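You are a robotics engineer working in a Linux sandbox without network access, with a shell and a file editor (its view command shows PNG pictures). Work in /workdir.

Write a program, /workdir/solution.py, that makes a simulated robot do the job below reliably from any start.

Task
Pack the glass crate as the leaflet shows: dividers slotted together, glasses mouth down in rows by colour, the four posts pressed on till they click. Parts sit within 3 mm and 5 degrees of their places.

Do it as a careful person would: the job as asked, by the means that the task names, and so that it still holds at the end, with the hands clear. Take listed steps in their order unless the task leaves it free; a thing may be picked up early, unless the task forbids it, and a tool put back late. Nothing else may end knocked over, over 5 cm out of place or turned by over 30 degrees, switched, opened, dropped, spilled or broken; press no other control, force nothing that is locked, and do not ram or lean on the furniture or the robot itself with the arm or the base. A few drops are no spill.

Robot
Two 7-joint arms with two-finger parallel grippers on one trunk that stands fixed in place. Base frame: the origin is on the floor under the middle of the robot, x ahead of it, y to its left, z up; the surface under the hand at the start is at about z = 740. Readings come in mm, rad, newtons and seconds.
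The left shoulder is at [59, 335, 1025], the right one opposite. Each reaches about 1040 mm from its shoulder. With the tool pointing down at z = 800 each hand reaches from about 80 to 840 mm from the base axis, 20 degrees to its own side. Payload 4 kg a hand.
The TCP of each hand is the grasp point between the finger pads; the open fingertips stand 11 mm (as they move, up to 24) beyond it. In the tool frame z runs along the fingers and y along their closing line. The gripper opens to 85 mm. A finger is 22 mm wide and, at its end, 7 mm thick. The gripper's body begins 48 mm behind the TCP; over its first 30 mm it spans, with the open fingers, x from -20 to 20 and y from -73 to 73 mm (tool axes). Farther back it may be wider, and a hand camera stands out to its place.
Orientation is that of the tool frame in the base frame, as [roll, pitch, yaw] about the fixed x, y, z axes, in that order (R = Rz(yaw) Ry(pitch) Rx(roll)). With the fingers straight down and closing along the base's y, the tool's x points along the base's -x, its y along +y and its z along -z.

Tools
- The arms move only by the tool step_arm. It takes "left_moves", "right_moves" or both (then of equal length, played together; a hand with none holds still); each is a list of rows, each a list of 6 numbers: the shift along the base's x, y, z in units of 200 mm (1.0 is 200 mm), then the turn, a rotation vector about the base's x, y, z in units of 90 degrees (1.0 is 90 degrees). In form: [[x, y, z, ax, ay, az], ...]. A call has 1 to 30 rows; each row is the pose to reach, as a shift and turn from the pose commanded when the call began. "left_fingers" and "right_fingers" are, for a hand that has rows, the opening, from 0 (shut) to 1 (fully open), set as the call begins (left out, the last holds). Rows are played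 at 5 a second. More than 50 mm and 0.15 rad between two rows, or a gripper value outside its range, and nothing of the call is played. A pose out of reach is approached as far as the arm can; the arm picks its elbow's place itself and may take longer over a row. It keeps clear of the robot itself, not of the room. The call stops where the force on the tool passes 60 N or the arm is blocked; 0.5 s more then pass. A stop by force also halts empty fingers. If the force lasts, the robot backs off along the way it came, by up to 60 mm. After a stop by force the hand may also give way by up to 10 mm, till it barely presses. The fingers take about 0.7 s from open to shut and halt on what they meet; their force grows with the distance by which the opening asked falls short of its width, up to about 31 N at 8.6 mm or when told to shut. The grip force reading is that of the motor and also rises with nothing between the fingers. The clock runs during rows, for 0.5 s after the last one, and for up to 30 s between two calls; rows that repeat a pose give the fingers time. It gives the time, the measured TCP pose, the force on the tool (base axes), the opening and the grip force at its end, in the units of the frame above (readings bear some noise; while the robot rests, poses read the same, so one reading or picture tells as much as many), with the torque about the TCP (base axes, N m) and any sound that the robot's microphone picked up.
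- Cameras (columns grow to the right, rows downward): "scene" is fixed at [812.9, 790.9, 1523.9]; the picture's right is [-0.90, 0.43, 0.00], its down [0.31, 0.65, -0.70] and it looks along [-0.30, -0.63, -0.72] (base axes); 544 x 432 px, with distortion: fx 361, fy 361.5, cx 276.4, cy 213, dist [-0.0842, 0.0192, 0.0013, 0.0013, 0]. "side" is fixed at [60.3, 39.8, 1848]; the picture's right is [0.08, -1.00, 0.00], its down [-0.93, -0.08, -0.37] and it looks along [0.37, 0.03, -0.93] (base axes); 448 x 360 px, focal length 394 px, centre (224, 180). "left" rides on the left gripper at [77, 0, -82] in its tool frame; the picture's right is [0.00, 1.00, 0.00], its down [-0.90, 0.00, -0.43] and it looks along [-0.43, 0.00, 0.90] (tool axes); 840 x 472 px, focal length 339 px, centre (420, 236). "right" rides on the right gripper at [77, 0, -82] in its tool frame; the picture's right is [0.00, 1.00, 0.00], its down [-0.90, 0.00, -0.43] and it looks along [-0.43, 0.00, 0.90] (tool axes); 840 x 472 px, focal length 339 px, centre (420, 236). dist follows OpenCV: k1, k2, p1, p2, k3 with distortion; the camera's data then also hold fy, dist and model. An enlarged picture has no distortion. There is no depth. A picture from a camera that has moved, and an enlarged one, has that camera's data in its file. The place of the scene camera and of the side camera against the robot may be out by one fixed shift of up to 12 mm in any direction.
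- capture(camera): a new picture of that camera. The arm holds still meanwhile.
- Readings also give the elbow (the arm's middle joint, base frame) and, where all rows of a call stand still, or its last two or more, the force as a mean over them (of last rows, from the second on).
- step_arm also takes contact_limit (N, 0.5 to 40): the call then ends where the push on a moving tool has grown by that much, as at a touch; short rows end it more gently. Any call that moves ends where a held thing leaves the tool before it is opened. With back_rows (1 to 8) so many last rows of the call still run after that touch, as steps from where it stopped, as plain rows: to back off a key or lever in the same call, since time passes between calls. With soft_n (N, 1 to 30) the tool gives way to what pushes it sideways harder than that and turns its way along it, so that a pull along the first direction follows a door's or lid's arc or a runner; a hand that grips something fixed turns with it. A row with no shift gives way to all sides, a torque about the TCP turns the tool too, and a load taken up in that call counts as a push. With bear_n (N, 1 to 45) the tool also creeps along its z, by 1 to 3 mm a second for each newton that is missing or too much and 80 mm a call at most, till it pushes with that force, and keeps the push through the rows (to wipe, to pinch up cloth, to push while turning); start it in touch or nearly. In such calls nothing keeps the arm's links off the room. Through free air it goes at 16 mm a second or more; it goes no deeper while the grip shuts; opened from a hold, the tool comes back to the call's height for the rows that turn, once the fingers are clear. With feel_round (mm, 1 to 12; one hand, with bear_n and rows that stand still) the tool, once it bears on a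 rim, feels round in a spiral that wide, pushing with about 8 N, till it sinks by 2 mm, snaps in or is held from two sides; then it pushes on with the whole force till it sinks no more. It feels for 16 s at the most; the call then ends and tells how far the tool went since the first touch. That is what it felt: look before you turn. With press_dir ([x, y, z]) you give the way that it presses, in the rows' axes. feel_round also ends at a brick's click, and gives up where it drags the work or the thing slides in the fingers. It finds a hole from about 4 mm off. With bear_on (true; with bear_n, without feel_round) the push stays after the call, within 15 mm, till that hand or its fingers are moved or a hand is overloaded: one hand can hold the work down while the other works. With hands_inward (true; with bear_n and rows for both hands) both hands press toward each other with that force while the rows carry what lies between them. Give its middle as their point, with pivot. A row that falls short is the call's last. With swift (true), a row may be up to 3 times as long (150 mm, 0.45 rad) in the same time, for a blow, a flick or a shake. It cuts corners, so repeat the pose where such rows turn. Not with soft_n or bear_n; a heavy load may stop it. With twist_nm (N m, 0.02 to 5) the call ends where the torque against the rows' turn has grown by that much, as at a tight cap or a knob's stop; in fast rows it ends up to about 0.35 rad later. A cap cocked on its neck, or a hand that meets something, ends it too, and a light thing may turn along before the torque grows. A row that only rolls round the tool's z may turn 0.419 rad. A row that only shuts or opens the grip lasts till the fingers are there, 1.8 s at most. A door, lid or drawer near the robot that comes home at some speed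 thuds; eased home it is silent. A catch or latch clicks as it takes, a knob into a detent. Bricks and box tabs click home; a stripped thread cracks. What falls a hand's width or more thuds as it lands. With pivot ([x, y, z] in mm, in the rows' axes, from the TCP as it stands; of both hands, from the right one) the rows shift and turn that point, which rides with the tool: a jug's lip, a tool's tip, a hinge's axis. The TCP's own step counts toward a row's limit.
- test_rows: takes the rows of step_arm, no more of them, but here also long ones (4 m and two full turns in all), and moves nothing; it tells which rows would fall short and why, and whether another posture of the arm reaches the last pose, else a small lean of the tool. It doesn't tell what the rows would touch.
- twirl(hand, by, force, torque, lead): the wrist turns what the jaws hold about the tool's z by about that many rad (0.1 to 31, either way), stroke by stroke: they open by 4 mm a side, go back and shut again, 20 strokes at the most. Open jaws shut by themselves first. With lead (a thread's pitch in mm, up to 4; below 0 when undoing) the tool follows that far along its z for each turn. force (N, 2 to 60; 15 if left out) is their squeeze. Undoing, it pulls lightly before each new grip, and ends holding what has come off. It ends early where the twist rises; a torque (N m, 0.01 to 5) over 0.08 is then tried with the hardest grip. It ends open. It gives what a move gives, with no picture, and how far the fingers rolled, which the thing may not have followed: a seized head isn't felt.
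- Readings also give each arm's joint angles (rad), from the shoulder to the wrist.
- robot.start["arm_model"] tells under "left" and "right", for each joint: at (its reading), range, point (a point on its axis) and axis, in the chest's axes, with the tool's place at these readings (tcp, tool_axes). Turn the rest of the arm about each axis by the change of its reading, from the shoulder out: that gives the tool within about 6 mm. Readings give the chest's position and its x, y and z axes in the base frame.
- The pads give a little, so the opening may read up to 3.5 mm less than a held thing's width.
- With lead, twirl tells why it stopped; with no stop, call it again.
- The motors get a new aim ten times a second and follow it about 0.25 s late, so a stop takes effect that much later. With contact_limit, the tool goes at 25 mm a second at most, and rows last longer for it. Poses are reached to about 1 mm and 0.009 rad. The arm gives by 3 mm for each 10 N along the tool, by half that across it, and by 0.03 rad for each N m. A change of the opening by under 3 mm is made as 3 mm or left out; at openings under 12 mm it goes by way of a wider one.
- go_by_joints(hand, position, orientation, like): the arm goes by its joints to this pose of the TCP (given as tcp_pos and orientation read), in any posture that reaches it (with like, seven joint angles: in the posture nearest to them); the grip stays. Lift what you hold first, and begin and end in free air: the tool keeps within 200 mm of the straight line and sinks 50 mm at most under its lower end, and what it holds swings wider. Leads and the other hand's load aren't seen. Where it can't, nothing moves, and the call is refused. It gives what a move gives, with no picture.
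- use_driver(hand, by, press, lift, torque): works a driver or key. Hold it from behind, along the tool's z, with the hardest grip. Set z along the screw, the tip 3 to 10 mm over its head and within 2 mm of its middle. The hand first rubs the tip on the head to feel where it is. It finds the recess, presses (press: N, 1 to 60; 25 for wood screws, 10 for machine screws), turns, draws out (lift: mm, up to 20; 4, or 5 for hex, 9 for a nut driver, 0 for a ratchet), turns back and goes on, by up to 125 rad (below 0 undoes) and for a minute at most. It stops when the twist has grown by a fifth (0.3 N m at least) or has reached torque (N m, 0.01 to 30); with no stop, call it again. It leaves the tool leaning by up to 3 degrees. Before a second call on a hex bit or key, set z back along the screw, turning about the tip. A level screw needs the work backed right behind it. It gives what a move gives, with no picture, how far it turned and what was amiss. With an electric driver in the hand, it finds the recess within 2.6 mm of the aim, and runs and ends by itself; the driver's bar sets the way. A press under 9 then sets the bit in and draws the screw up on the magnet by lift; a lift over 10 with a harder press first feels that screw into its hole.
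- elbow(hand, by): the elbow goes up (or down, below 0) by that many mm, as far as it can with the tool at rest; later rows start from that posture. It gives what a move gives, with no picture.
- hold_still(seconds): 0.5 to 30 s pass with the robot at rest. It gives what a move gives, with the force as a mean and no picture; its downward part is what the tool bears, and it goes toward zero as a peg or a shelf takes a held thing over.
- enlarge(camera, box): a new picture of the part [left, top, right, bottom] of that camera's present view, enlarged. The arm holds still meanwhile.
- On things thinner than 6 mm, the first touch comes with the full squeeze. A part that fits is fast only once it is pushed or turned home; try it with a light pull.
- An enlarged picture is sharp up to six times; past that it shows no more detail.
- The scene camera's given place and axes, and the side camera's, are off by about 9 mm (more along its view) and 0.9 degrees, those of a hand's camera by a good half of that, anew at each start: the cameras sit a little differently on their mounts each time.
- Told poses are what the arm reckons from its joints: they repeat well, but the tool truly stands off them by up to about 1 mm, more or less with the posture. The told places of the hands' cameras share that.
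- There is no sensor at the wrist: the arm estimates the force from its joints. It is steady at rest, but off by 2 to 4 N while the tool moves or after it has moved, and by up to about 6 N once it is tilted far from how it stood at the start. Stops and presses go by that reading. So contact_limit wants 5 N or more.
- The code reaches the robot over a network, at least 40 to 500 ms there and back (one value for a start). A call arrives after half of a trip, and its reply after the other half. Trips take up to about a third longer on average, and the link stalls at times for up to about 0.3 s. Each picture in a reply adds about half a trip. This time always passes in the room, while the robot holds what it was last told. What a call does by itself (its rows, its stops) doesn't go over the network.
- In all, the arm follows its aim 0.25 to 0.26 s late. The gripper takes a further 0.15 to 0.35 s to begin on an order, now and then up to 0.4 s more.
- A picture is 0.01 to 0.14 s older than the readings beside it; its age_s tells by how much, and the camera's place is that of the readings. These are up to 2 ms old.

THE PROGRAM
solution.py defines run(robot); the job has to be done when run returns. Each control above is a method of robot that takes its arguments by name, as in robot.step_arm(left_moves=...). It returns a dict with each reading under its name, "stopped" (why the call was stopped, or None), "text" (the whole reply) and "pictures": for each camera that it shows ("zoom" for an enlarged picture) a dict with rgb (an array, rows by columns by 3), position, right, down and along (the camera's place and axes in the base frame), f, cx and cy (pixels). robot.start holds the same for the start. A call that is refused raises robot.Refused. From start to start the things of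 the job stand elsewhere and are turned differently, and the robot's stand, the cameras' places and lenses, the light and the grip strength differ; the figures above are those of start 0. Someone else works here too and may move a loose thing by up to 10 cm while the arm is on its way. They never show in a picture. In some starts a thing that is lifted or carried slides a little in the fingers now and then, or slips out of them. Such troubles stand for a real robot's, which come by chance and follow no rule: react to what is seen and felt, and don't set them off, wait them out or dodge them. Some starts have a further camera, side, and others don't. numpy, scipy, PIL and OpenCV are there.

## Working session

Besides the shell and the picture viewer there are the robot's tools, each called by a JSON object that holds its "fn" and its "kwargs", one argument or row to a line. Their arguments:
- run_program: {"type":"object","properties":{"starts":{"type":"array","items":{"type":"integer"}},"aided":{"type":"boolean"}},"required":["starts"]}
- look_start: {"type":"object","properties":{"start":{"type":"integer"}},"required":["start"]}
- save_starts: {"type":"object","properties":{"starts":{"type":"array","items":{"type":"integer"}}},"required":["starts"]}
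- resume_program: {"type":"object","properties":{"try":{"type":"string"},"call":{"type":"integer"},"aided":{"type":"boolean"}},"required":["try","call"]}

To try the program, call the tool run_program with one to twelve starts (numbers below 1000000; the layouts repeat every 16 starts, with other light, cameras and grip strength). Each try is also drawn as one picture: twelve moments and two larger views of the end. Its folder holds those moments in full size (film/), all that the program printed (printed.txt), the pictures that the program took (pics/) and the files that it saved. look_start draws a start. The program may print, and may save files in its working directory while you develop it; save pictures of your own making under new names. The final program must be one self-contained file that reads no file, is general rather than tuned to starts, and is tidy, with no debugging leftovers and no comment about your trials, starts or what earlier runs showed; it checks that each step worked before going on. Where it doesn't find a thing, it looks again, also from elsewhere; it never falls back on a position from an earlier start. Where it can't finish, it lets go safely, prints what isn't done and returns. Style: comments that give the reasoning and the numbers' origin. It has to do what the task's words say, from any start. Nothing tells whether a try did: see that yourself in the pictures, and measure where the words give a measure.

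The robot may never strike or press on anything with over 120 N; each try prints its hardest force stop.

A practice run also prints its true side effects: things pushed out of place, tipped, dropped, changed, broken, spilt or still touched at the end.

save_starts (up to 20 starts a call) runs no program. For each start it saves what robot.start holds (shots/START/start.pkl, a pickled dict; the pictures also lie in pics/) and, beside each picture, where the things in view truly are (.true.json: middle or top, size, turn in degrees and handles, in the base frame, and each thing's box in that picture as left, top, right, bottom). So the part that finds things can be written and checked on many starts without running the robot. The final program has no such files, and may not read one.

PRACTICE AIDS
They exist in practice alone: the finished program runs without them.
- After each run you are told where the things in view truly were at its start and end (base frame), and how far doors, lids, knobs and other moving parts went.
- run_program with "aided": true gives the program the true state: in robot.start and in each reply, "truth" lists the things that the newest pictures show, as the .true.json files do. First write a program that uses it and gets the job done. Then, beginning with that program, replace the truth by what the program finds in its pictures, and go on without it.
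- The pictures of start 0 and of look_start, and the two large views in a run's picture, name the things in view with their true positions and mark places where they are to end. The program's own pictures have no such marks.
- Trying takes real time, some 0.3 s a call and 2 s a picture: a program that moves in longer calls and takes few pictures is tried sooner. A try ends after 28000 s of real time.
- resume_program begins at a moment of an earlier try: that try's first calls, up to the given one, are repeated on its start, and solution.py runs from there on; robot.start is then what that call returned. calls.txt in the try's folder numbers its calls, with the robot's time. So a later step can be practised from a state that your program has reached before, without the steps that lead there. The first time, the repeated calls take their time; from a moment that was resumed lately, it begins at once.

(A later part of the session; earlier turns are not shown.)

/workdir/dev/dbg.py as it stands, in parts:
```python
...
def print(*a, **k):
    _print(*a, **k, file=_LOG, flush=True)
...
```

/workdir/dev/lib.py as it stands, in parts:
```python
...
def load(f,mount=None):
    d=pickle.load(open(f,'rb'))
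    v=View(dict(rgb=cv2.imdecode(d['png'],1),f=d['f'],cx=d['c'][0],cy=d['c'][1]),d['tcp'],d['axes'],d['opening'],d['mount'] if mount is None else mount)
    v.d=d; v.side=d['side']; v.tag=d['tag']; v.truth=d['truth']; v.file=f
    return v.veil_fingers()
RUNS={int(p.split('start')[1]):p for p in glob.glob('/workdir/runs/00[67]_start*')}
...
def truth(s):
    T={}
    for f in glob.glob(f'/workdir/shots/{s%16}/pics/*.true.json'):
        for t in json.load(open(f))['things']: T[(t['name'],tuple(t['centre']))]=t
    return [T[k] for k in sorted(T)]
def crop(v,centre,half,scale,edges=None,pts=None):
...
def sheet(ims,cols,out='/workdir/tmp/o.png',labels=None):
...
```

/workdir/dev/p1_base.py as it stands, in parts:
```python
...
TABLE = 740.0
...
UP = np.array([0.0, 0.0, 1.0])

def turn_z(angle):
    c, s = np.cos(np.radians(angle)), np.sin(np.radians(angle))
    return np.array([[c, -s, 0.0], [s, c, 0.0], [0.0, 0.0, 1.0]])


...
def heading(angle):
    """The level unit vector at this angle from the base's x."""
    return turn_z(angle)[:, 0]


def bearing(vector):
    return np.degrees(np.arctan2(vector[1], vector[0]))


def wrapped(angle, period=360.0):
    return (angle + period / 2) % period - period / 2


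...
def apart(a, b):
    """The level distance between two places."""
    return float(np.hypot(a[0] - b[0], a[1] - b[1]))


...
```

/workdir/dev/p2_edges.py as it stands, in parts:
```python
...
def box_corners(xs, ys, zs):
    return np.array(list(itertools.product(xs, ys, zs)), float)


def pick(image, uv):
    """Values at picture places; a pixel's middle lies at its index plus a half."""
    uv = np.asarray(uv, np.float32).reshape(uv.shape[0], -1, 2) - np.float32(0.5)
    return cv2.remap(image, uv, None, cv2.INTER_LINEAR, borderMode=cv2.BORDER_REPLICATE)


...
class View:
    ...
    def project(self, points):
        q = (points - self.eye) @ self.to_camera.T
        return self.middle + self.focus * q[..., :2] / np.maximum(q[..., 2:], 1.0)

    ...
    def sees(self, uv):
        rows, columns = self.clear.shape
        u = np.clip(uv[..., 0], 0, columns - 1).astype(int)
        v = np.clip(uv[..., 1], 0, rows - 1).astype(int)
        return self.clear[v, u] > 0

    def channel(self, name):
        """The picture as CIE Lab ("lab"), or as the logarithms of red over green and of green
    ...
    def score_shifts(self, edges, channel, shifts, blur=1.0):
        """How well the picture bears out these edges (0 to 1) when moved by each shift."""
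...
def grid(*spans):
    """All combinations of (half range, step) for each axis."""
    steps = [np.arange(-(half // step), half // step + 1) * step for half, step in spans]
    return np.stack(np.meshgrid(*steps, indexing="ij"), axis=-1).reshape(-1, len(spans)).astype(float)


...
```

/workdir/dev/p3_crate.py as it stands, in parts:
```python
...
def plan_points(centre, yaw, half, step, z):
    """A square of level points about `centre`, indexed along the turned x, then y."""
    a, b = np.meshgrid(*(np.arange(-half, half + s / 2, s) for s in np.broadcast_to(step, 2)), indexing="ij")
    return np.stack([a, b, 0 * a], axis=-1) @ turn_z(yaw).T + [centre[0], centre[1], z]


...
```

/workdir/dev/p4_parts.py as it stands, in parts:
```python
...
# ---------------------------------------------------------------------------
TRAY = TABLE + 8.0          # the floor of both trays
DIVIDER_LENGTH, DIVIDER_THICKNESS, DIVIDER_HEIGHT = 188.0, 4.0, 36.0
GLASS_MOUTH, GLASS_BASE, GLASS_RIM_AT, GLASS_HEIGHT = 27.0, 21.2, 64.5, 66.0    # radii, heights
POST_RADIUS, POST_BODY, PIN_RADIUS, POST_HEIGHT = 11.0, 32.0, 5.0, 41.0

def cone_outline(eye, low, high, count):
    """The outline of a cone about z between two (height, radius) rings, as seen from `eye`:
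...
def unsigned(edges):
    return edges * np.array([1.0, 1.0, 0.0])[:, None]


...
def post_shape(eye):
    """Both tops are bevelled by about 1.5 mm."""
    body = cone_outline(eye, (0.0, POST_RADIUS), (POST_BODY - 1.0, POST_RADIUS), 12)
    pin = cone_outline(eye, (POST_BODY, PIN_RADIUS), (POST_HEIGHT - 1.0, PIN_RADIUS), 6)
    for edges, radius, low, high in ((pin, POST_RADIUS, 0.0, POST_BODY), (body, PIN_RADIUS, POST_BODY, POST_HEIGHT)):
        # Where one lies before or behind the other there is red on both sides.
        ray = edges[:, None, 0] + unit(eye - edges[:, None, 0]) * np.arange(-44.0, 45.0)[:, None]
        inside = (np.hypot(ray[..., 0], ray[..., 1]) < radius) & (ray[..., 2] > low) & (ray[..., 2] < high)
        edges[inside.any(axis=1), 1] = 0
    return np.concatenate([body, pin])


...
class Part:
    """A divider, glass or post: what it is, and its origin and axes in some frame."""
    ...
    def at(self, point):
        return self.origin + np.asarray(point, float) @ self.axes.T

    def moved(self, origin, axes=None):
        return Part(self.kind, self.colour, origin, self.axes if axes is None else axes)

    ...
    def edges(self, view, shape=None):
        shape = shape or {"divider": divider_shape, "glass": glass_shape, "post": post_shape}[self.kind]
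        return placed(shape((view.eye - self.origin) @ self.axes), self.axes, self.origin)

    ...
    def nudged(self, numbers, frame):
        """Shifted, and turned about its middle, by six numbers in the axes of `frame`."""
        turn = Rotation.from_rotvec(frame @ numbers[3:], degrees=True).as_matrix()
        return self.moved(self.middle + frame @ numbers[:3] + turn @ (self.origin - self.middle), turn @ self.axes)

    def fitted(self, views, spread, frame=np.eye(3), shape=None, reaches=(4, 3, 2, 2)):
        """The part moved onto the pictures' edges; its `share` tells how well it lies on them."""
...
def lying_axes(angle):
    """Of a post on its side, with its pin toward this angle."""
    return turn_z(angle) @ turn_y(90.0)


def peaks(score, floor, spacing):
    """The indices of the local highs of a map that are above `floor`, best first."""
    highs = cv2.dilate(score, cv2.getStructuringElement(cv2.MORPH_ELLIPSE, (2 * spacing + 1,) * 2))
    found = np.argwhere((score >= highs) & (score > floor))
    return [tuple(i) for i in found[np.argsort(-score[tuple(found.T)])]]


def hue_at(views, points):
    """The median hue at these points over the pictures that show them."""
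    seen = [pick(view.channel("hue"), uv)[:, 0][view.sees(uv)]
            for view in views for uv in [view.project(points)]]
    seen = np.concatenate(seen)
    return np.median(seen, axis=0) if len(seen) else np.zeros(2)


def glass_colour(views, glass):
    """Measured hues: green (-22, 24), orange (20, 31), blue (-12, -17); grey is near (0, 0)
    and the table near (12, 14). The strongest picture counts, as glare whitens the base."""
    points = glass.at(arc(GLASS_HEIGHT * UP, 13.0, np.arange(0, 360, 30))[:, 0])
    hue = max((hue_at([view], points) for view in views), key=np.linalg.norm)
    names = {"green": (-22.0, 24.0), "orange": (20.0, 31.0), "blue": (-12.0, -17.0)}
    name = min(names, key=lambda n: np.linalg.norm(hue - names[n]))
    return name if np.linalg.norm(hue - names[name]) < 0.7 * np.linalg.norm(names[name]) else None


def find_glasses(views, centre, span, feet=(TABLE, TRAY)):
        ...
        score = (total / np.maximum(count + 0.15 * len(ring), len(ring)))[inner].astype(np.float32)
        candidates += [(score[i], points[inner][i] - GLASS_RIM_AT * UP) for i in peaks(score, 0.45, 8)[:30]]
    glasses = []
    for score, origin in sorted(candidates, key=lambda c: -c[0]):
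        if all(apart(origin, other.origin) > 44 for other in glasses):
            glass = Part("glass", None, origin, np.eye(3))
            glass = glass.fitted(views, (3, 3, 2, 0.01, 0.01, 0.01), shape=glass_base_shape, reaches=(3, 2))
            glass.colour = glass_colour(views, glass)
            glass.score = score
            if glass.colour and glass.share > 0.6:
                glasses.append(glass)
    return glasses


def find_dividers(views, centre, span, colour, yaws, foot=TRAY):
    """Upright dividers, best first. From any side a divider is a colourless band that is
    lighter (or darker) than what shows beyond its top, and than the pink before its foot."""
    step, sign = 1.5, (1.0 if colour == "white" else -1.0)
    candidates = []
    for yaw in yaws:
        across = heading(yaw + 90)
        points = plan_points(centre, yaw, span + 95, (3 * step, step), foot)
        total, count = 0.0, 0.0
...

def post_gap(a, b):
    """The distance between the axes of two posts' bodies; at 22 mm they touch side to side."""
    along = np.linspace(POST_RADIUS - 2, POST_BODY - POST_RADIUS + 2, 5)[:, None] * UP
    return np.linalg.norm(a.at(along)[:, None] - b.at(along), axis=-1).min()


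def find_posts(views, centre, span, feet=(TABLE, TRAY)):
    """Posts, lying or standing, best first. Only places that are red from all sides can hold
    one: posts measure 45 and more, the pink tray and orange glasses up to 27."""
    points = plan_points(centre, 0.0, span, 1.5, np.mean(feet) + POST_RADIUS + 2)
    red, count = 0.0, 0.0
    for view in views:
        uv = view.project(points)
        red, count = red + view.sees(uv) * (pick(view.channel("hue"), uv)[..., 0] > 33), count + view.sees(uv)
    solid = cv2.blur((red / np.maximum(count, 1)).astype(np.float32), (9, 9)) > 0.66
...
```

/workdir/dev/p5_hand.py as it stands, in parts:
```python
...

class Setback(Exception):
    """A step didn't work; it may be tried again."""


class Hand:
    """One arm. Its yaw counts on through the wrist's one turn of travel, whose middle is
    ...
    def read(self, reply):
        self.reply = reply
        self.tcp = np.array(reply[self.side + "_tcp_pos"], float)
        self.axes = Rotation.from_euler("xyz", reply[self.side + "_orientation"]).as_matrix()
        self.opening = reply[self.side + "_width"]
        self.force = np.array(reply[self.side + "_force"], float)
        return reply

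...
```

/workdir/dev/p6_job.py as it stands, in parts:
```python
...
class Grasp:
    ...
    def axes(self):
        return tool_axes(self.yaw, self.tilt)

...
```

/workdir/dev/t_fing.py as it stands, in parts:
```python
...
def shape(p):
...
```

```bash
cd /workdir && grep -n "reach\|setback" runs/009_start5/log.txt | cut -c1-260; grep " left " runs/009_start5/joints.txt | tail -62 | awk 'NR%3==0' | cut -c1-150; python3 - <<'E'
import pickle,numpy as np
np.set_printoptions(precision=2,suppress=True,linewidth=200)
for s in range(16):
    d=pickle.load(open(f'/workdir/shots/{s}/start.pkl','rb'))
    print(s,np.array(d['left_joint angles']),np.array(d['right_joint angles']),d['chest position'], 'side' in d['pictures'])
print(d['arm_model']['left'])
E
```

```text
33:setback: the black divider isn't where it was
140:setback: the red post isn't where it was
145:      [left 658] left hand out of reach, approached as far as the arm can: row 8 (row 8: joint 3, 4 at its end (1 is at the shoulder); short by 10.0 mm and 0.122 rad)
146:setback: the left arm didn't get there (out of reach)
170:setback: the fingers met something: stopped in row 6 (left hand): the force on the tool changed by as much as was asked; the commanded pose now lies on the row's line, as far along as the tool got
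196:      [left 814] left hand out of reach, approached as far as the arm can: row 2 (row 2: joint 1 at its end (1 is at the shoulder); short by 26.0 mm and 0.0 rad)
197:setback: the left arm didn't get there (out of reach)
202:setback: the left arm didn't get there (out of reach)
203:Not finished: the left arm didn't get there (out of reach)
720.1 left [318.4 297.  819.8] yaw -181 [ 2.73 -0.39  2.58  2.43  0.52  0.42 -0.58] [ 212.  377. 1415.] [-0.1 -1.1 -1. ] 30.4
725.5 left [319.6 297.5 798.9] yaw -181 [ 2.71 -0.49  2.53  2.45  0.8   0.39 -0.86] [ 243.9  395.9 1398. ] [-0.7 -0.7  0.5] 30.4
730.5 left [320.  298.3 900.2] yaw -181 [ 2.23 -0.21  2.04  2.31  0.27  0.75 -0.36] [ 120.9  385.  1437.9] [-0.8 -1.6  0.2] 38.4
742.1 left [476.2 494.6 992.7] yaw -110 [ 2.33 -0.38  2.54  1.64  0.31  1.15 -1.09] [ 177.   429.  1417.2] [-0.7 -0.3  1.1] 84.8
750.3 left [401.9 447.  826.8] yaw -160 [ 2.26 -0.56  2.48  2.12  0.56  0.65 -0.53] [ 212.3  488.  1384. ] [-0.5 -1.8  1.2] 32.1
756.0 left [401.7 446.5 787.1] yaw -160 [ 2.33 -0.64  2.57  2.15  0.67  0.54 -0.61] [ 244.   497.  1364.1] [ 1.2  0.5 -0.4] 32.1
761.0 left [401.  446.5 900.1] yaw -160 [ 2.12 -0.41  2.31  2.03  0.4   0.86 -0.39] [ 159.8  463.1 1412. ] [-1.2 -1.   0.7] 21.6
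767.6 left [511.9 229.4 842. ] yaw -189 [ 2.82 -0.73  2.36  1.78  0.65  0.9  -0.59] [ 327.   402.  1341.9] [0.3 0.4 1.9] 21.6
773.8 left [510.7 229.6 826.6] yaw -190 [ 2.82 -0.75  2.37  1.8   0.68  0.85 -0.61] [ 333.8  403.  1336.1] [-2.3  0.9 10.2] 21.6
778.5 left [511.  229.6 825.7] yaw -190 [ 2.82 -0.75  2.37  1.81  0.69  0.85 -0.62] [ 335.   404.  1334.9] [-5.6  1.1 21.6] 21.6
783.2 left [511.7 229.4 825.4] yaw -190 [ 2.83 -0.75  2.37  1.8   0.69  0.85 -0.62] [ 336.1  403.1 1334.1] [-7.3  0.9 32.6] 21.6
788.8 left [511.9 229.3 825. ] yaw -189 [ 2.82 -0.76  2.37  1.8   0.69  0.85 -0.62] [ 335.8  404.  1334. ] [-0.1 -1.1  1.8] 30.4
796.8 left [334.5 337.9 899.6] yaw 60 [ 1.92 -0.98  1.45  2.16  0.75  1.25  1.26] [ 188.1  649.7 1266. ] [-2.2 -0.9 -0.4] 30.4
802.2 left [334.7 339.2 825.8] yaw 60 [ 1.99 -1.08  1.65  2.25  0.96  1.1   1.19] [ 220.  662. 1229.] [-1.4 -1.1  0.7] 30.4
807.9 left [334.5 339.3 806.4] yaw 60 [ 2.   -1.11  1.7   2.27  1.02  1.07  1.16] [ 229.   663.9 1216.9] [-0.8 -0.4 -0.1] 21.6
814.3 left [318.7   3.3 889.9] yaw -235 [ 3.06 -0.83  1.64  2.14  1.19  1.01 -1.05] [ 368.1  342.9 1312. ] [-1.6  1.3  0.3] 21.6
820.4 left [318.8 297.4 899.6] yaw -180 [ 2.12 -0.77  1.4   2.31  0.85  1.16 -1.2 ] [ 220.9  571.  1329.9] [-0.1 -0.4  1.7] 32.3
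825.8 left [319.5 297.8 819. ] yaw -181 [ 2.3  -0.87  1.72  2.44  1.16  0.97 -1.39] [ 281.9  558.  1300.9] [-0.4 -0.1  0.8] 32.3
831.4 left [319.3 298.4 798.8] yaw -181 [ 2.35 -0.91  1.8   2.46  1.26  0.94 -1.46] [ 298.9  554.9 1287.9] [ 0.7 -1.1 -0.1] 21.6
839.6 left [502.  413.6 807.1] yaw 71 [ 2.17 -1.43  1.46  1.87  1.41  1.61  0.99] [ 303.9  666.9 1088.9] [-4.9 -2.  30. ] 21.6
0 [-0.19  0.35 -0.48  1.63  0.17  1.2   2.82] [-0.18  0.56 -0.83  1.43  0.42  1.33  2.47] [-0.0, 0.2, 1024.8] True
1 [ 0.33  0.42 -0.38  1.36  0.15  1.39  2.44] [ 0.73  0.47  1.46  1.65 -0.48  1.46 -2.36] [-0.1, -0.1, 1024.8] True
2 [ 2.44 -0.82  1.46  1.58  0.82  1.65  2.19] [-0.23  0.28 -0.83  1.48  0.2   1.47  2.55] [-0.0, 0.1, 1024.6] True
3 [-0.02  0.25 -0.56  1.47  0.13  1.46  2.61] [-0.09  0.33 -0.75  1.47  0.23  1.43  2.48] [-0.1, -0.1, 1024.8] True
4 [-0.19  0.42 -0.68  1.38  0.26  1.42  2.66] [-0.06  0.55 -0.71  1.31  0.35  1.4   2.5 ] [-0.1, -0.1, 1024.8] True
5 [ 2.02 -0.69  1.29  1.66  0.66  1.68  2.42] [ 0.12  0.61 -0.59  1.24  0.33  1.39  2.46] [-0.2, -0.0, 1024.6] True
6 [ 0.12  0.58 -0.56  1.23  0.3   1.4   2.49] [ 0.53  0.47  0.93  1.52 -0.38  1.35 -2.71] [-0.1, -0.0, 1024.7] True
7 [-0.52  0.64 -0.99  1.41  0.54  1.37  2.67] [ 0.09  0.39 -0.61  1.46  0.22  1.36  2.43] [0.0, 0.0, 1024.8] True
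8 [-0.04  0.28 -0.63  1.44  0.17  1.48  2.55] [-0.66  0.63 -1.4   1.53  0.62  1.5   2.39] [0.0, 0.1, 1024.7] True
9 [ 0.05  0.23 -0.44  1.55  0.1   1.38  2.64] [-0.3   0.53 -0.97  1.38  0.43  1.45  2.5 ] [-0.1, 0.1, 1024.7] True
10 [ 0.39  0.36  0.77  1.51 -0.25  1.37 -2.75] [0.75 0.28 0.   1.36 0.   1.5  2.39] [0.0, -0.1, 1024.9] True
11 [-0.59  0.37 -1.    1.47  0.31  1.47  2.73] [ 0.12  0.4  -0.58  1.47  0.22  1.34  2.43] [0.1, -0.1, 1024.7] True
12 [-0.04  0.37 -0.41  1.4   0.15  1.4   2.77] [-0.49  0.54 -1.17  1.42  0.5   1.5   2.48] [0.1, 0.0, 1024.8] True
13 [-0.49  0.66 -1.27  1.51  0.64  1.43  2.34] [ 0.01  0.56 -0.62  1.35  0.33  1.33  2.51] [-0.0, 0.1, 1024.6] True
14 [ 0.14  0.3  -0.42  1.5   0.12  1.36  2.57] [-0.53  0.38 -1.25  1.53  0.36  1.49  2.4 ] [0.0, 0.1, 1024.9] True
15 [-0.07  0.49 -0.66  1.31  0.29  1.43  2.57] [-0.28  0.49 -0.88  1.39  0.38  1.44  2.55] [0.1, 0.1, 1024.8] True
{'at': [-0.07348, 0.49096, -0.65764, 1.31458, 0.29531, 1.43309, 2.57366], 'range': [[-3.05433, 3.05433], [-2.19911, 2.19911], [-3.05433, 3.05433], [0.03491, 2.53073], [-3.05433, 3.05433], [-2.04204, 2.04204], [-3.05433, 3.05433]], 'point': [[60.0, 330.0, -128.4], [59.6, 335.4, 0.0], [158.0, 349.0, 185.5], [253.9, 351.0, 372.9], [425.1, 234.9, 346.1], [513.5, 178.5, 331.5], [513.4, 178.4, 164.1]], 'axis': [[0.0, 0.0, -1.0], [-0.0734, 0.9973, 0.0], [0.4701, 0.0346, 0.8819], [0.4796, 0.8288, -0.2882], [0.8359, -0.5315, -0.1375], [0.5366, 0.8439, 0.0002], [-0.0001, 0.0003, -1.0]], 'slides': [False, False, False, False, False, False, False], 'tcp': [513.4, 178.4, 22.0], 'tool_axes': [[-1.0, -0.0015, 0.0001], [-0.0015, 1.0, 0.0003], [-0.0001, 0.0003, -1.0]]}
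```

```bash
cd /workdir && cp -r dev /workdir/tmp/dev_v1 && python3 - <<'E'
import re
p='/workdir/dev/p4_parts.py'
s=open(p).read()
s=s.replace("POST_RADIUS, POST_BODY, PIN_RADIUS, POST_HEIGHT = 11.0, 32.0, 5.0, 41.0","POST_RADIUS, POST_BODY, PIN_RADIUS, POST_HEIGHT = 11.0, 33.0, 4.9, 41.0")
s=s.replace('''    """Both tops are bevelled by about 1.5 mm."""
    body = cone_outline(eye, (0.0, POST_RADIUS), (POST_BODY - 1.0, POST_RADIUS), 12)''','''    """The body and the pin on top of it, whose last mm is bevelled."""
    body = cone_outline(eye, (0.0, POST_RADIUS), (POST_BODY, POST_RADIUS), 12)''')
i=s.index("def find_dividers"); j=s.index("def post_gap")
s=s[:i]+'''class Tray:
    """The pink tray that the dividers stand on, as the rectangle round what is pink."""

    def __init__(self, views, centre, span):
        points = plan_points(centre, 0.0, span, 2.0, TRAY + 2)
        pink = share_of_views(views, points, lambda hue: (hue[..., 0] > hue[..., 1] + 7) & (hue[..., 0] < RED))
        pink = (pink > 0.5).astype(np.uint8)
        for step, size in ((cv2.MORPH_OPEN, 3), (cv2.MORPH_CLOSE, 9), (cv2.MORPH_OPEN, 15)):
            pink = cv2.morphologyEx(pink, step, np.ones((size, size)))
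        patches, labels, sizes, _ = cv2.connectedComponentsWithStats(pink)
        if patches < 2:
            raise Setback("the dividers' tray wasn't found")
        patch = points[labels == 1 + sizes[1:, cv2.CC_STAT_AREA].argmax()]
        middle, size, yaw = cv2.minAreaRect(patch[:, :2].astype(np.float32))
        self.origin, self.axes = np.r_[middle, TRAY], turn_z(wrapped(yaw, 90))
        self.half = np.array(size if abs(wrapped(yaw, 180)) < 45 else size[::-1]) / 2

    def floor_at(self, place):
        inside = np.abs((place - self.origin) @ self.axes)[:2] < self.half
        return TRAY if inside.all() else TABLE

    def skin(self):
        """Its rim, 6 mm over its floor, and the leaflet's stand, which leans away behind it."""
        x, y = self.half - 1.5
        rim = [box_corners((-x, x), np.arange(-y, y, 5), [6]), box_corners(np.arange(-x, x, 5), (-y, y), [6])]
        leaflet = [box_corners([x + 0.3 * z], np.arange(-y - 100, y + 100, 20), [z]) for z in range(20, 260, 20)]
        return self.origin + np.concatenate(rim + leaflet) @ self.axes.T


def share_of_views(views, points, test):
    """For each point, the share of the pictures that show it whose hue there passes the test."""
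    passed, count = 0.0, 0.0
    for view in views:
        uv = view.project(points)
        passed, count = passed + view.sees(uv) * test(pick(view.channel("hue"), uv)), count + view.sees(uv)
    return (passed / np.maximum(count, 1)).astype(np.float32)


def find_dividers(views, centre, span, yaws, floor_at):
    """Upright dividers. From any side a divider is a band that is less red than the tray or
    table before its foot and beyond its top; a shadow is as red as they are."""
    step, candidates = 1.5, []
    for yaw, foot in itertools.product(yaws, (TABLE, TRAY)):
        across = heading(yaw + 90)
        points = plan_points(centre, yaw, span + 95, (4 * step, step), foot)
        total, count = 0.0, 0.0
        for view in views:
            toward = np.sign((view.eye - points) @ across)[..., None] * across
            uvs = [view.project(points + offset) for offset in
                   (14 * UP, 33 * UP, DIVIDER_HEIGHT * UP - 5.5 * toward, 5.5 * toward)]
            low, high, beyond, before = (pick(view.channel("lab"), uv)[..., 1] for uv in uvs)
            seen = view.sees(uvs[2]) & view.sees(uvs[3])
            contrast = np.minimum(before - low, beyond - high) / np.maximum(np.maximum(before, beyond), 10)
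            total, count = total + seen * np.clip(contrast, -0.1, 0.5), count + seen
        score = cv2.blur((total / np.maximum(count, 1.5)).astype(np.float32), (1, int(DIVIDER_LENGTH / step / 4)),
                         borderType=cv2.BORDER_CONSTANT)
        candidates += [(score[i], points[i], yaw) for i in peaks(score, 0.08, 6)[:8] if floor_at(points[i]) == foot]
    dividers = []
    for score, origin, yaw in sorted(candidates, key=lambda c: -c[0]):
        if all(abs((origin - other.origin) @ other.axes[:, 1]) > 20 or apart(origin, other.origin) > 190 for other in dividers):
            divider = Part("divider", None, origin, turn_z(yaw))
            divider = divider.fitted(views, (4, 1.5, 0.5, 0.01, 0.01, 1.5), divider.axes)
            top, ground = (lightness_at(views, divider.at(box_corners(np.arange(-60, 61, 8), ys, [z])))
                           for ys, z in (([0], DIVIDER_HEIGHT - 2), ((-25, 25), 0)))
            divider.colour = "white" if top > 0.85 * ground else "black"
            divider.score = (score, top / ground)  #D
            dividers.append(divider)
    return dividers


'''+s[j:]
i=s.index("def hue_at"); j=s.index("def glass_colour")
s=s[:i]+'''def median_at(views, points, channel):
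    """The median colour at these points over the pictures that show them."""
    seen = np.concatenate([pick(view.channel(channel), uv)[:, 0][view.sees(uv)]
                           for view in views for uv in [view.project(points)]])
    return np.median(seen, axis=0) if len(seen) else np.zeros(seen.shape[1])


def lightness_at(views, points):
    return median_at(views, points, "lab")[0]


'''+s[j:]
s=s.replace("hue_at([view], points)",'median_at([view], points, "hue")')
i=s.index("def find_posts")
s=s[:i]+'''def find_posts(views, centre, span, floor_at):
    """Posts, lying or standing. Only places that are red from most sides can hold one."""
    points = plan_points(centre, 0.0, span, 1.5, TRAY + POST_RADIUS - 2)
    solid = cv2.blur(share_of_views(views, points, lambda hue: hue[..., 0] > RED), (9, 9)) > 0.66
    patches, labels = cv2.connectedComponents(cv2.dilate(solid.astype(np.uint8), np.ones((5, 5))))
    candidates = []
    for patch in range(1, patches):
        places = points[labels == patch]
        if not 40 < len(places) < 4000:
            continue
        floors = np.array([floor_at(place) for place in places])
        places[:, 2] = floors
        middle = places.mean(axis=0)
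        poses = [Part("post", "red", middle, np.eye(3))]
        poses += [Part("post", "red", middle + POST_RADIUS * UP - POST_BODY / 2 * heading(a), lying_axes(a))
                  for a in np.arange(0, 360, 10)]
        for pose in poses:
            scores = np.mean([view.score_shifts(pose.edges(view), "hue", places - middle) for view in views], axis=0)
            for i in np.argsort(-scores)[:len(places) // 20]:
                candidates.append((scores[i], pose.moved(pose.origin + places[i] - middle)))
    posts = []
    for score, post in sorted(candidates, key=lambda c: -c[0]):
        if score > 0.3 and all(post_gap(post, other) > 18 for other in posts):
            turn = (0.01, 0.01, 0.01) if post.lean < 45 else (0.5, 0.5, 8)
            post = post.fitted(views, (2, 2, 0.5, *turn), reaches=(3, 2))
            post.score = score  #D
            posts.append(post)
    return posts


'''
s=s.replace("TRAY = TABLE + 8.0          # the floor of both trays\n","TRAY = TABLE + 8.0          # the floor of both trays\nRED = 33.0                  # hue: posts measure 45 and more, the pink tray and orange glasses up to 27\n")
s=s.replace("            glass.score = score\n","            glass.score = score  #D\n")
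open(p,'w').write(s)
p='/workdir/dev/p5_hand.py'
s=open(p).read()
k='''class Setback(Exception):
    """A step didn't work; it may be tried again."""


'''
s=s.replace(k,'');open(p,'w').write(s)
p='/workdir/dev/p1_base.py'
s=open(p).read()
s=s.replace("def turn_z(angle):",k+"def turn_z(angle):",1);open(p,'w').write(s)
E
cat > dev/t_find.py <<'E'
exec(open('/workdir/dev/lib.py').read())
M,C=pickle.load(open('/workdir/tmp/mounts.pkl','rb'))
what=sys.argv[1]
def sets():
    for s in sorted(RUNS): yield s,views(s,'left',('survey',),M),truth(s)
    for r,a in (('009_start5',6),('009_start5',20),('009_start5',57),('009_start9',52),('009_start9',64)):
        V=[load(glob.glob('/workdir/runs/%s/w%03d*'%(r,a+k))[0]) for k in range(3)]
        yield r,V,[t for v in V for t in v.truth]
for s,V,T in sets():
    t0=time.time()
    tray=Tray(V,(500,350),330)
    if what=='d':
        D=find_dividers(V,tray.origin,190,bearing(tray.axes[:,1])+np.arange(-4,4.1,1.),tray.floor_at); tr=[t for t in T if t['name'].endswith('divider')]
        o=[]
        for d in D:
            t=min(tr,key=lambda t:apart(t['centre'],d.origin)); e=((d.middle-t['centre'])@d.axes)[:2]
            o.append('%s%.2f/%.2f/%.2f %s'%(d.colour[0],*d.score,d.share,'ok' if np.abs(e).max()<2.5 and d.colour in t['name'] else np.round(e)))
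        print(s,*o,'%.1fs'%(time.time()-t0),sep=' | ')
    if what=='p':
        P=find_posts(V,(400,380),330,tray.floor_at)
        print(s,*['(%.0f,%.0f,%.0f) %s %.2f/%.2f'%(*p.middle,'up' if p.lean<45 else '%.0f'%bearing(p.axes[:,2]),p.score,p.share) for p in P],'%.1fs'%(time.time()-t0),sep=' | ')
E
python3 dev/t_find.py d; python3 dev/t_find.py p
```

```text
0 | w0.50/2.66/0.92 ok | w0.50/2.45/0.92 ok | b0.44/0.77/0.86 ok | b0.42/0.71/0.83 ok | w0.10/1.03/0.23 [176. 174.] | w0.09/1.02/0.36 [235.  29.] | w0.09/1.02/0.27 [206. 131.] | w0.09/1.04/0.27 [216.  61.] | w0.08/1.07/0.24 [232.  79.] | 0.9s
1 | w0.50/2.47/0.90 ok | w0.50/2.63/0.95 ok | b0.46/0.71/0.92 ok | b0.46/0.77/0.96 ok | w0.10/1.54/0.31 [  69. -115.] | 0.6s
2 | w0.46/2.07/0.89 ok | b0.44/0.72/0.84 ok | w0.41/2.01/0.92 ok | b0.37/0.83/0.52 ok | w0.15/0.98/0.49 [166. -33.] | w0.08/1.05/0.45 [224. 123.] | 0.7s
3 | w0.49/2.00/0.90 ok | w0.42/2.00/0.93 ok | b0.41/0.64/0.87 ok | b0.40/0.61/0.87 ok | w0.19/1.00/0.40 [233. -21.] | w0.18/1.00/0.40 [219.  13.] | w0.16/0.99/0.34 [224.  12.] | w0.14/1.04/0.38 [224. -21.] | 0.7s
4 | w0.50/1.96/0.90 ok | w0.50/1.80/0.92 ok | b0.42/0.72/0.92 ok | w0.36/1.43/0.91 [-1.  0.] | w0.08/1.17/0.20 [161. -73.] | 0.6s
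5 | w0.49/2.14/0.72 ok | w0.48/2.09/0.76 ok | w0.47/0.89/0.92 [ 1. -0.] | w0.44/0.90/0.94 [ 0. -0.] | w0.10/1.05/0.18 [170. 154.] | w0.09/1.02/0.47 [230.  91.] | 0.7s
6 | w0.50/2.15/0.56 ok | w0.49/1.93/0.69 ok | b0.44/0.85/0.81 ok | w0.43/0.86/0.85 [-0. -1.] | w0.24/1.00/0.35 [236.   3.] | w0.21/1.02/0.32 [226. 113.] | w0.21/1.00/0.40 [222.  39.] | w0.20/1.00/0.39 [234.  48.] | w0.17/1.03/0.31 [187. 141.] | w0.12/1.38/0.29 [ 164. -128.] | 0.7s
7 | w0.49/1.80/0.90 ok | w0.40/1.69/0.81 [1. 1.] | w0.40/1.93/0.92 ok | b0.36/0.65/0.93 ok | 0.6s
8 | w0.44/2.01/0.96 ok | b0.39/0.75/0.90 ok | w0.35/1.93/0.95 ok | w0.33/0.95/0.94 [ 0. -0.] | w0.09/1.55/0.30 [ -24. -118.] | 0.7s
9 | w0.39/1.96/0.91 ok | w0.37/2.01/0.93 ok | w0.37/1.05/0.89 [-1. -0.] | w0.35/0.96/0.90 [-0.  0.] | w0.10/1.13/0.24 [ 71. 160.] | 0.7s
10 | w0.49/2.27/0.91 ok | w0.48/2.04/0.85 ok | b0.42/0.75/0.88 ok | w0.41/0.94/0.88 [-1. -0.] | w0.10/1.00/0.43 [232. 110.] | w0.09/1.03/0.17 [147. 170.] | 0.6s
11 | w0.49/1.88/0.95 ok | w0.46/1.80/0.81 ok | w0.44/0.99/0.88 [-0. -0.] | b0.41/0.64/0.84 ok | w0.13/1.03/0.24 [276. 174.] | w0.13/1.03/0.26 [226.  -2.] | w0.11/1.12/0.21 [128. 159.] | w0.11/1.02/0.34 [224.  86.] | w0.08/0.90/0.28 [ -54. -133.] | w0.08/1.48/0.37 [-14. -86.] | 0.8s
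13 | w0.50/1.95/0.68 ok | w0.46/2.06/0.79 ok | b0.43/0.69/0.83 ok | w0.37/0.94/0.63 [-1. -2.] | 0.6s
14 | w0.50/1.95/0.94 ok | w0.49/2.18/0.94 ok | b0.42/0.71/0.91 ok | b0.40/0.71/0.80 ok | w0.10/1.44/0.29 [ 100. -111.] | w0.09/0.89/0.40 [-24. 126.] | 0.6s
009_start5 | w0.50/2.03/0.83 ok | w0.50/2.13/0.90 ok | w0.44/0.92/0.95 [-0.  1.] | w0.39/0.91/0.91 [0. 1.] | 0.6s
009_start5 | b0.44/0.79/0.92 ok | 0.5s
009_start5 | b0.45/0.81/0.91 ok | 0.6s
009_start9 | w0.15/1.02/0.36 [440. 222.] | w0.09/0.99/0.29 [470. -56.] | 0.5s
009_start9 | w0.14/1.03/0.38 [443. 213.] | 0.6s
0 | (277,245,751) -92 0.83/0.92 | (374,360,759) -99 0.77/0.97 | (320,342,759) -83 0.75/0.95 | (393,428,759) 109 0.61/0.89 | 1.5s
1 | (329,186,759) -73 0.81/0.88 | (292,123,759) -107 0.79/0.98 | (314,335,759) -22 0.78/0.97 | (263,278,759) 9 0.71/0.99 | 1.8s
2 | (345,512,751) 44 0.80/0.85 | (368,269,751) 97 0.76/0.96 | (459,327,759) 75 0.75/0.97 | (411,344,759) 111 0.64/0.88 | 1.6s
3 | (410,446,759) -160 0.82/0.89 | (413,310,759) 46 0.74/0.88 | (440,352,759) 95 0.70/0.90 | (438,294,759) -172 0.69/0.88 | 1.7s
4 | (441,229,751) 174 0.84/0.98 | (451,419,764) up 0.77/0.97 | (414,327,759) -24 0.73/0.94 | (437,500,759) -83 0.63/0.68 | 1.4s
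5 | (311,296,759) 179 0.82/0.91 | (330,446,764) up 0.81/0.94 | (352,393,759) -98 0.81/0.93 | (398,574,751) 162 0.64/0.94 | 1.5s
6 | (350,286,759) 51 0.76/0.88 | (327,325,765) up 0.74/0.92 | (329,267,759) -47 0.56/0.82 | (343,410,759) -17 0.54/0.54 | 1.3s
7 | (476,446,759) -136 0.83/0.92 | (450,333,758) -50 0.79/0.92 | (497,285,759) -16 0.74/0.98 | (453,403,759) 115 0.73/0.95 | 1.7s
8 | (385,143,750) -74 0.86/0.99 | (513,244,759) -147 0.83/0.92 | (495,324,759) -111 0.79/0.99 | (487,361,759) 160 0.70/0.94 | 1.6s
9 | (402,534,750) -156 0.81/0.93 | (390,282,764) up 0.77/0.92 | (397,196,759) 145 0.60/0.95 | (392,322,758) -23 0.55/0.67 | 1.2s
10 | (349,448,764) up 0.80/0.92 | (337,410,759) -154 0.79/0.96 | (273,512,751) -96 0.77/0.98 | (320,562,759) -98 0.48/0.94 | 1.1s
11 | (381,395,765) up 0.75/0.94 | (358,349,759) -35 0.68/0.93 | (388,435,759) -74 0.57/0.90 | (348,536,759) 91 0.51/0.38 | 1.2s
13 | (444,379,759) -145 0.82/0.81 | (454,456,759) -3 0.75/0.88 | (418,321,759) 112 0.70/0.91 | (370,520,751) 80 0.68/0.77 | 1.4s
14 | (276,173,751) 98 0.83/0.91 | (358,276,759) -94 0.80/0.88 | (290,128,752) 4 0.73/0.68 | (319,374,759) 137 0.68/0.86 | 1.5s
009_start5 | (330,446,765) up 0.82/0.92 | (351,393,759) -98 0.79/0.90 | (310,295,759) 179 0.78/0.98 | (397,573,751) 162 0.73/0.87 | 1.5s
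009_start5 | (331,446,765) up 0.81/0.83 | (354,393,760) -99 0.78/0.84 | (311,298,759) 179 0.77/0.91 | (398,573,751) 163 0.74/0.87 | 1.5s
009_start5 | (331,446,765) up 0.81/0.92 | (354,392,759) -98 0.79/0.90 | (311,298,759) 179 0.76/0.96 | (398,573,750) 162 0.72/0.80 | 1.4s
009_start9 | (390,283,765) up 0.78/0.97 | (403,534,751) -156 0.77/0.97 | (393,326,759) -18 0.58/0.92 | (385,193,759) -28 0.36/0.55 | 0.9s
009_start9 | (393,326,758) -17 0.56/0.90 | (657,128,751) 1 0.39/0.46 | 0.7s
```

```bash
cd /workdir && cat > /tmp/a.py <<'E'
exec(open('/workdir/dev/lib.py').read())
M,C=pickle.load(open('/workdir/tmp/mounts.pkl','rb'))
ims=[];lab=[]
for s,c in ((6,(343,410)),(9,(392,322)),('009_start9',(385,193)),(11,(348,536)),(10,(320,562))):
    V=views(s,'left',('survey',),M) if not isinstance(s,str) else [load(glob.glob('/workdir/runs/%s/w%03d*'%(s,52+k))[0]) for k in range(3)]
    tray=Tray(V,(500,350),330)
    P=find_posts(V,c,60,tray.floor_at); p=min(P,key=lambda p:apart(p.middle,c))
    for v in V:
        e=p.edges(v); e=e[e[:,1].any(axis=1)]
        ims.append(crop(v,p.middle,(38,30),3,e[::2])); lab.append(s)
sheet(ims,6,labels=lab)
E
python3 /tmp/a.py
```

```text
Traceback (most recent call last):
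  File "/tmp/a.py", line 7, in <module>
    P=find_posts(V,c,60,tray.floor_at); p=min(P,key=lambda p:apart(p.middle,c))
                                          ~~~^^^^^^^^^^^^^^^^^^^^^^^^^^^^^^^^^^
ValueError: min() iterable argument is empty
```

View /workdir/tmp/o.png

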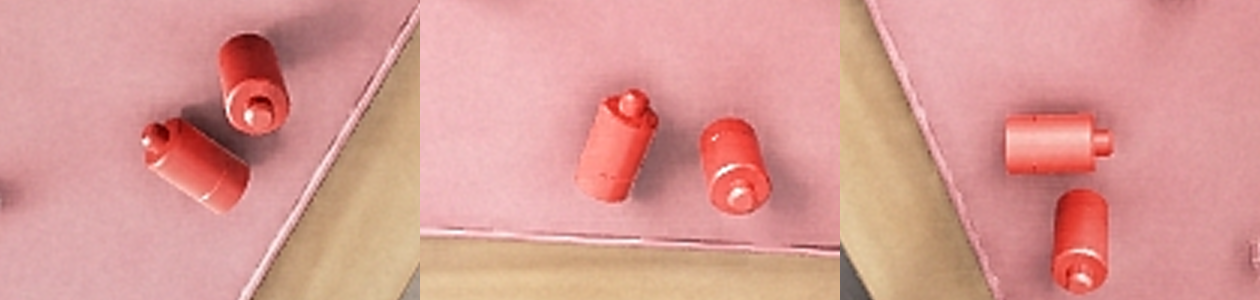

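```bash
cd /workdir && cat > /tmp/a.py <<'E'
exec(open('/workdir/dev/lib.py').read())
M,C=pickle.load(open('/workdir/tmp/mounts.pkl','rb'))
ims=[];lab=[]
for s,c in ((6,(343,410)),(9,(392,322)),('009_start9',(385,193)),(11,(348,536)),(10,(320,562))):
    V=views(s,'left',('survey',),M) if not isinstance(s,str) else [load(glob.glob('/workdir/runs/%s/w%03d*'%(s,52+k))[0]) for k in range(3)]
    tray=Tray(V,(500,350),330)
    P=find_posts(V,(400,380),330,tray.floor_at); p=min(P,key=lambda p:apart(p.middle,c))
    for v in V:
        e=p.edges(v); e=e[e[:,1].any(axis=1)]
        ims.append(crop(v,p.middle,(36,30),3,e[::2])); lab.append('%s %.0f'%(s,pick(v.channel('hue'),v.project(p.middle[None]))[0,0,0]))
sheet(ims,6,labels=lab)
E
python3 /tmp/a.py
```

```text
(no output)
```

View /workdir/tmp/o.png

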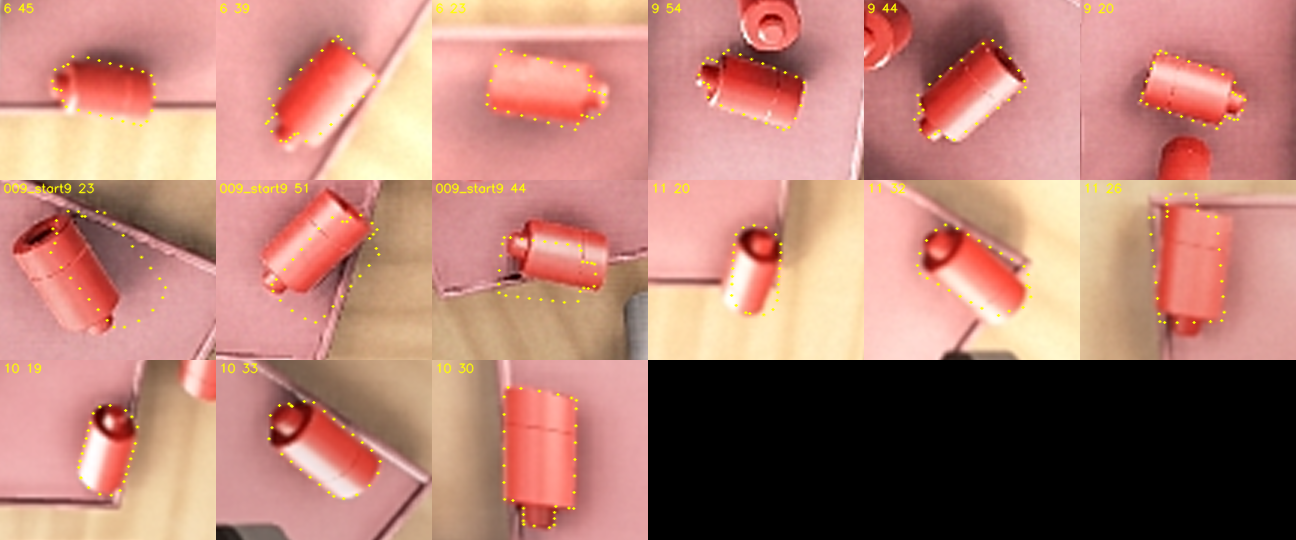

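```bash
cd /workdir && python3 - <<'E'
p='/workdir/dev/p4_parts.py'
s=open(p).read()
i=s.index("def find_posts")
s=s[:i]+'''def post_scores(views, post, shifts):
    """Edges of hue tell a post from shadows and rims; edges of any kind hold where glare pales it."""
    return np.mean([view.score_shifts(edges, channel, shifts) for view in views for outline in [post.edges(view)]
                    for edges, channel in ((outline, "hue"), (unsigned(outline), "lab"))], axis=0)


def settled_post(views, post):
    """The post fitted on its floor, with the pin at the end where it fits better."""
    if post.lean < 45:
        return post.fitted(views, (2, 2, 0.5, 0.01, 0.01, 0.01), reaches=(3, 2))
    ends = []
    for way in (post, post.nudged(np.array([0, 0, 0, 0, 0, 180.0]), np.eye(3))):
        shifts = grid((1, 1), (1, 1), (8, 1)) @ way.axes.T * [1, 1, 0]
        way = way.moved(way.origin + shifts[post_scores(views, way, shifts).argmax()])
        ends.append(way.fitted(views, (2, 2, 0.5, 0.5, 0.5, 8), reaches=(3, 2, 2)))
    return max(ends, key=lambda end: end.share + post_scores(views, end, np.zeros((1, 3)))[0])


def find_posts(views, centre, span, floor_at):
    """Posts, lying or standing. Only places near something red can hold one."""
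    points = plan_points(centre, 0.0, span, 2.0, TRAY + POST_RADIUS - 2)
    red = cv2.blur(share_of_views(views, points, lambda hue: hue[..., 0] > RED), (7, 7)) > 0.28
    patches, labels = cv2.connectedComponents(cv2.dilate(red.astype(np.uint8), np.ones((5, 5))))
    candidates = []
    for patch in range(1, patches):
        places = points[labels == patch]
        places[:, 2] = [floor_at(place) for place in places]
        middle = places.mean(axis=0)
        poses = [Part("post", "red", middle, np.eye(3))]
        poses += [Part("post", "red", middle + POST_RADIUS * UP - POST_BODY / 2 * heading(a), lying_axes(a))
                  for a in np.arange(0, 360, 12)]
        for pose in poses:
            scores = post_scores(views, pose, places - middle)
            for i in np.argsort(-scores)[:len(places) // 40]:
                candidates.append((scores[i], pose.moved(pose.origin + places[i] - middle)))
    posts, tried = [], []
    for score, post in sorted(candidates, key=lambda c: -c[0]):
        if score > 0.35 and all(post_gap(post, other) > 18 for other in tried):
            post = settled_post(views, post)
            post.score = post_scores(views, post, np.zeros((1, 3)))[0]  #D
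            tried.append(post)
            if post.share > 0.55:
                posts.append(post)
    return tried


'''
s=s.replace('''            top, ground = (lightness_at(views, divider.at(box_corners(np.arange(-60, 61, 8), ys, [z])))
                           for ys, z in (([0], DIVIDER_HEIGHT - 2), ((-25, 25), 0)))
            divider.colour = "white" if top > 0.85 * ground else "black"
            divider.score = (score, top / ground)  #D
''','''            divider.colour = divider_colour(views, divider)
            divider.score = (score, divider_tone(views, divider))  #D
''')
s=s.replace('''def find_dividers(''','''def divider_tone(views, divider):
    """Its lightness over that of the ground beside it, in the picture with the least glare."""
    face, ground = (divider.at(box_corners(np.arange(-60, 61, 8), ys, zs))
                    for ys, zs in (([0], (12, 20, 28)), ((-25, 25), [0])))
    return min((lightness_at([view], face) + 1) / (lightness_at([view], ground) + 1) for view in views)


def divider_colour(views, divider):
    return "white" if divider_tone(views, divider) > 0.95 else "black"


def find_dividers(''')
open(p,'w').write(s)
E
python3 dev/t_find.py d | sed -E 's/ \| [wb]0\.[0-2][^|]*//g; s/\| [wb]0\.[0-2][^|]*//g' | cut -c1-130; python3 dev/t_find.py p
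```

```text
0 | w0.50/2.04/0.92 ok | w0.50/1.90/0.92 ok | b0.44/0.43/0.86 ok | b0.42/0.30/0.83 ok| 0.8s
1 | w0.50/1.80/0.90 ok | w0.50/2.11/0.95 ok | b0.46/0.35/0.92 ok | b0.46/0.44/0.96 ok| 0.6s
2 | w0.46/1.73/0.89 ok | b0.44/0.38/0.84 ok | w0.41/1.42/0.92 ok | b0.37/0.32/0.52 ok| 0.6s
3 | w0.49/1.62/0.90 ok | w0.42/1.38/0.93 ok | b0.41/0.34/0.87 ok | b0.40/0.32/0.87 ok| 0.7s
4 | w0.50/1.61/0.90 ok | w0.50/1.35/0.92 ok | b0.42/0.38/0.92 ok | b0.36/0.35/0.91 ok| 0.6s
5 | w0.49/1.71/0.72 ok | w0.48/1.50/0.76 ok | b0.47/0.30/0.92 ok | b0.44/0.34/0.94 ok| 0.6s
6 | w0.50/1.76/0.56 ok | w0.49/1.73/0.69 ok | b0.44/0.41/0.81 ok | b0.43/0.53/0.85 ok| 0.7s
7 | w0.49/1.33/0.90 ok | b0.40/0.08/0.81 ok | b0.40/0.02/0.92 [1. 1.] | b0.36/0.13/0.93 ok | 0.6s
8 | w0.44/1.25/0.96 ok | b0.39/0.37/0.90 ok | w0.35/1.38/0.95 ok | b0.33/0.42/0.94 ok| 0.6s
9 | w0.39/1.42/0.91 ok | w0.37/1.47/0.93 ok | b0.37/0.39/0.89 ok | b0.35/0.21/0.90 ok| 0.6s
10 | w0.49/1.77/0.91 ok | w0.48/1.55/0.85 ok | b0.42/0.28/0.88 ok | b0.41/0.40/0.88 ok| 0.6s
11 | w0.49/1.55/0.95 ok | w0.46/1.45/0.81 ok | b0.44/0.41/0.88 ok | b0.41/0.02/0.84 ok| 0.7s
13 | w0.50/1.33/0.68 ok | w0.46/1.31/0.79 ok | b0.43/0.02/0.83 ok | b0.37/0.21/0.63 ok | 0.6s
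14 | w0.50/1.58/0.94 ok | w0.49/1.58/0.94 ok | b0.42/0.38/0.91 ok | b0.40/0.31/0.80 ok| 0.6s
009_start5 | w0.50/1.68/0.83 ok | w0.50/1.76/0.90 ok | b0.44/0.58/0.95 ok | b0.39/0.52/0.91 ok | 0.6s
009_start5 | b0.44/0.57/0.92 ok | 0.6s
009_start5 | b0.45/0.55/0.91 ok | 0.5s
009_start9| 0.6s
009_start9| 0.5s
0 | (277,245,751) -92 0.85/0.94 | (320,342,759) -83 0.81/0.95 | (374,360,759) -99 0.82/0.98 | (393,428,759) 109 0.73/0.89 | 2.7s
1 | (314,335,759) -22 0.84/0.98 | (329,186,759) -73 0.85/0.90 | (292,123,759) -107 0.82/0.98 | (263,278,759) 9 0.74/0.98 | 2.7s
2 | (345,512,751) 44 0.86/0.86 | (368,269,751) 97 0.82/0.96 | (459,327,759) 75 0.82/0.98 | (411,344,759) 111 0.73/0.89 | 2.4s
3 | (410,446,759) -160 0.86/0.90 | (413,310,759) 46 0.81/0.88 | (440,352,759) 95 0.79/0.90 | (438,294,759) -172 0.78/0.88 | 2.4s
4 | (441,229,751) 174 0.88/0.97 | (451,419,764) up 0.83/0.97 | (414,327,759) -24 0.80/0.94 | (437,500,759) -86 0.75/0.95 | 2.3s
5 | (311,296,759) 179 0.85/0.90 | (330,446,764) up 0.85/0.94 | (352,393,759) -98 0.85/0.95 | (398,574,751) 163 0.67/0.94 | 2.7s
6 | (350,286,759) 51 0.82/0.89 | (327,325,765) up 0.80/0.90 | (329,267,758) -47 0.70/0.83 | (343,410,759) -9 0.66/0.78 | (714,407,751) 84 0.38/0.50 | 2.3s
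7 | (476,446,759) -135 0.87/0.93 | (450,333,758) -50 0.84/0.91 | (453,403,759) 115 0.80/0.94 | (497,285,759) -16 0.79/0.98 | 2.5s
8 | (385,143,750) -74 0.90/1.00 | (513,244,759) -147 0.87/0.91 | (495,324,759) -111 0.84/0.99 | (487,361,759) 160 0.79/0.94 | 2.5s
9 | (402,534,750) -156 0.87/0.92 | (390,282,764) up 0.82/0.93 | (397,196,759) 145 0.73/0.93 | (392,323,759) -18 0.69/0.87 | (717,420,751) -88 0.39/0.68 | 2.3s
10 | (349,448,765) up 0.84/0.92 | (337,411,759) -154 0.84/0.96 | (273,512,751) -96 0.82/0.98 | (320,562,759) -98 0.61/0.94 | 2.5s
11 | (381,395,765) up 0.81/0.93 | (358,349,759) -35 0.76/0.92 | (388,435,759) -74 0.72/0.88 | (350,538,759) -102 0.72/0.80 | 2.3s
13 | (444,379,759) -145 0.85/0.81 | (454,456,759) -3 0.81/0.89 | (418,321,759) 112 0.79/0.90 | (370,520,751) 80 0.78/0.77 | 2.5s
14 | (276,173,751) 98 0.87/0.91 | (358,276,759) -94 0.85/0.88 | (290,128,752) 3 0.78/0.67 | (319,374,759) 137 0.77/0.86 | (718,358,751) -105 0.44/0.52 | 2.8s
009_start5 | (330,446,765) up 0.85/0.93 | (351,393,759) -98 0.84/0.91 | (310,295,759) 179 0.81/0.98 | (397,573,751) 162 0.77/0.87 | 2.7s
009_start5 | (331,446,765) up 0.85/0.83 | (354,393,759) -99 0.83/0.85 | (311,298,759) 179 0.80/0.91 | (398,573,751) 162 0.77/0.87 | 2.6s
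009_start5 | (331,446,765) up 0.85/0.93 | (354,392,759) -98 0.83/0.90 | (311,298,759) 178 0.79/0.97 | (398,573,750) 162 0.76/0.81 | 2.7s
009_start9 | (403,534,751) -156 0.84/0.97 | (390,283,765) up 0.84/0.97 | (398,199,759) 145 0.77/0.96 | (393,326,759) -18 0.75/0.94 | (730,436,751) -107 0.41/0.53 | 2.4s
009_start9 | (398,199,759) 146 0.77/0.96 | (393,326,759) -18 0.75/0.90 | (419,136,757) up 0.41/0.67 | (390,102,751) -132 0.39/0.50 | (397,135,756) up 0.39/0.44 | (657,128,751) -178 0.38/0.53 | 2.8s
```

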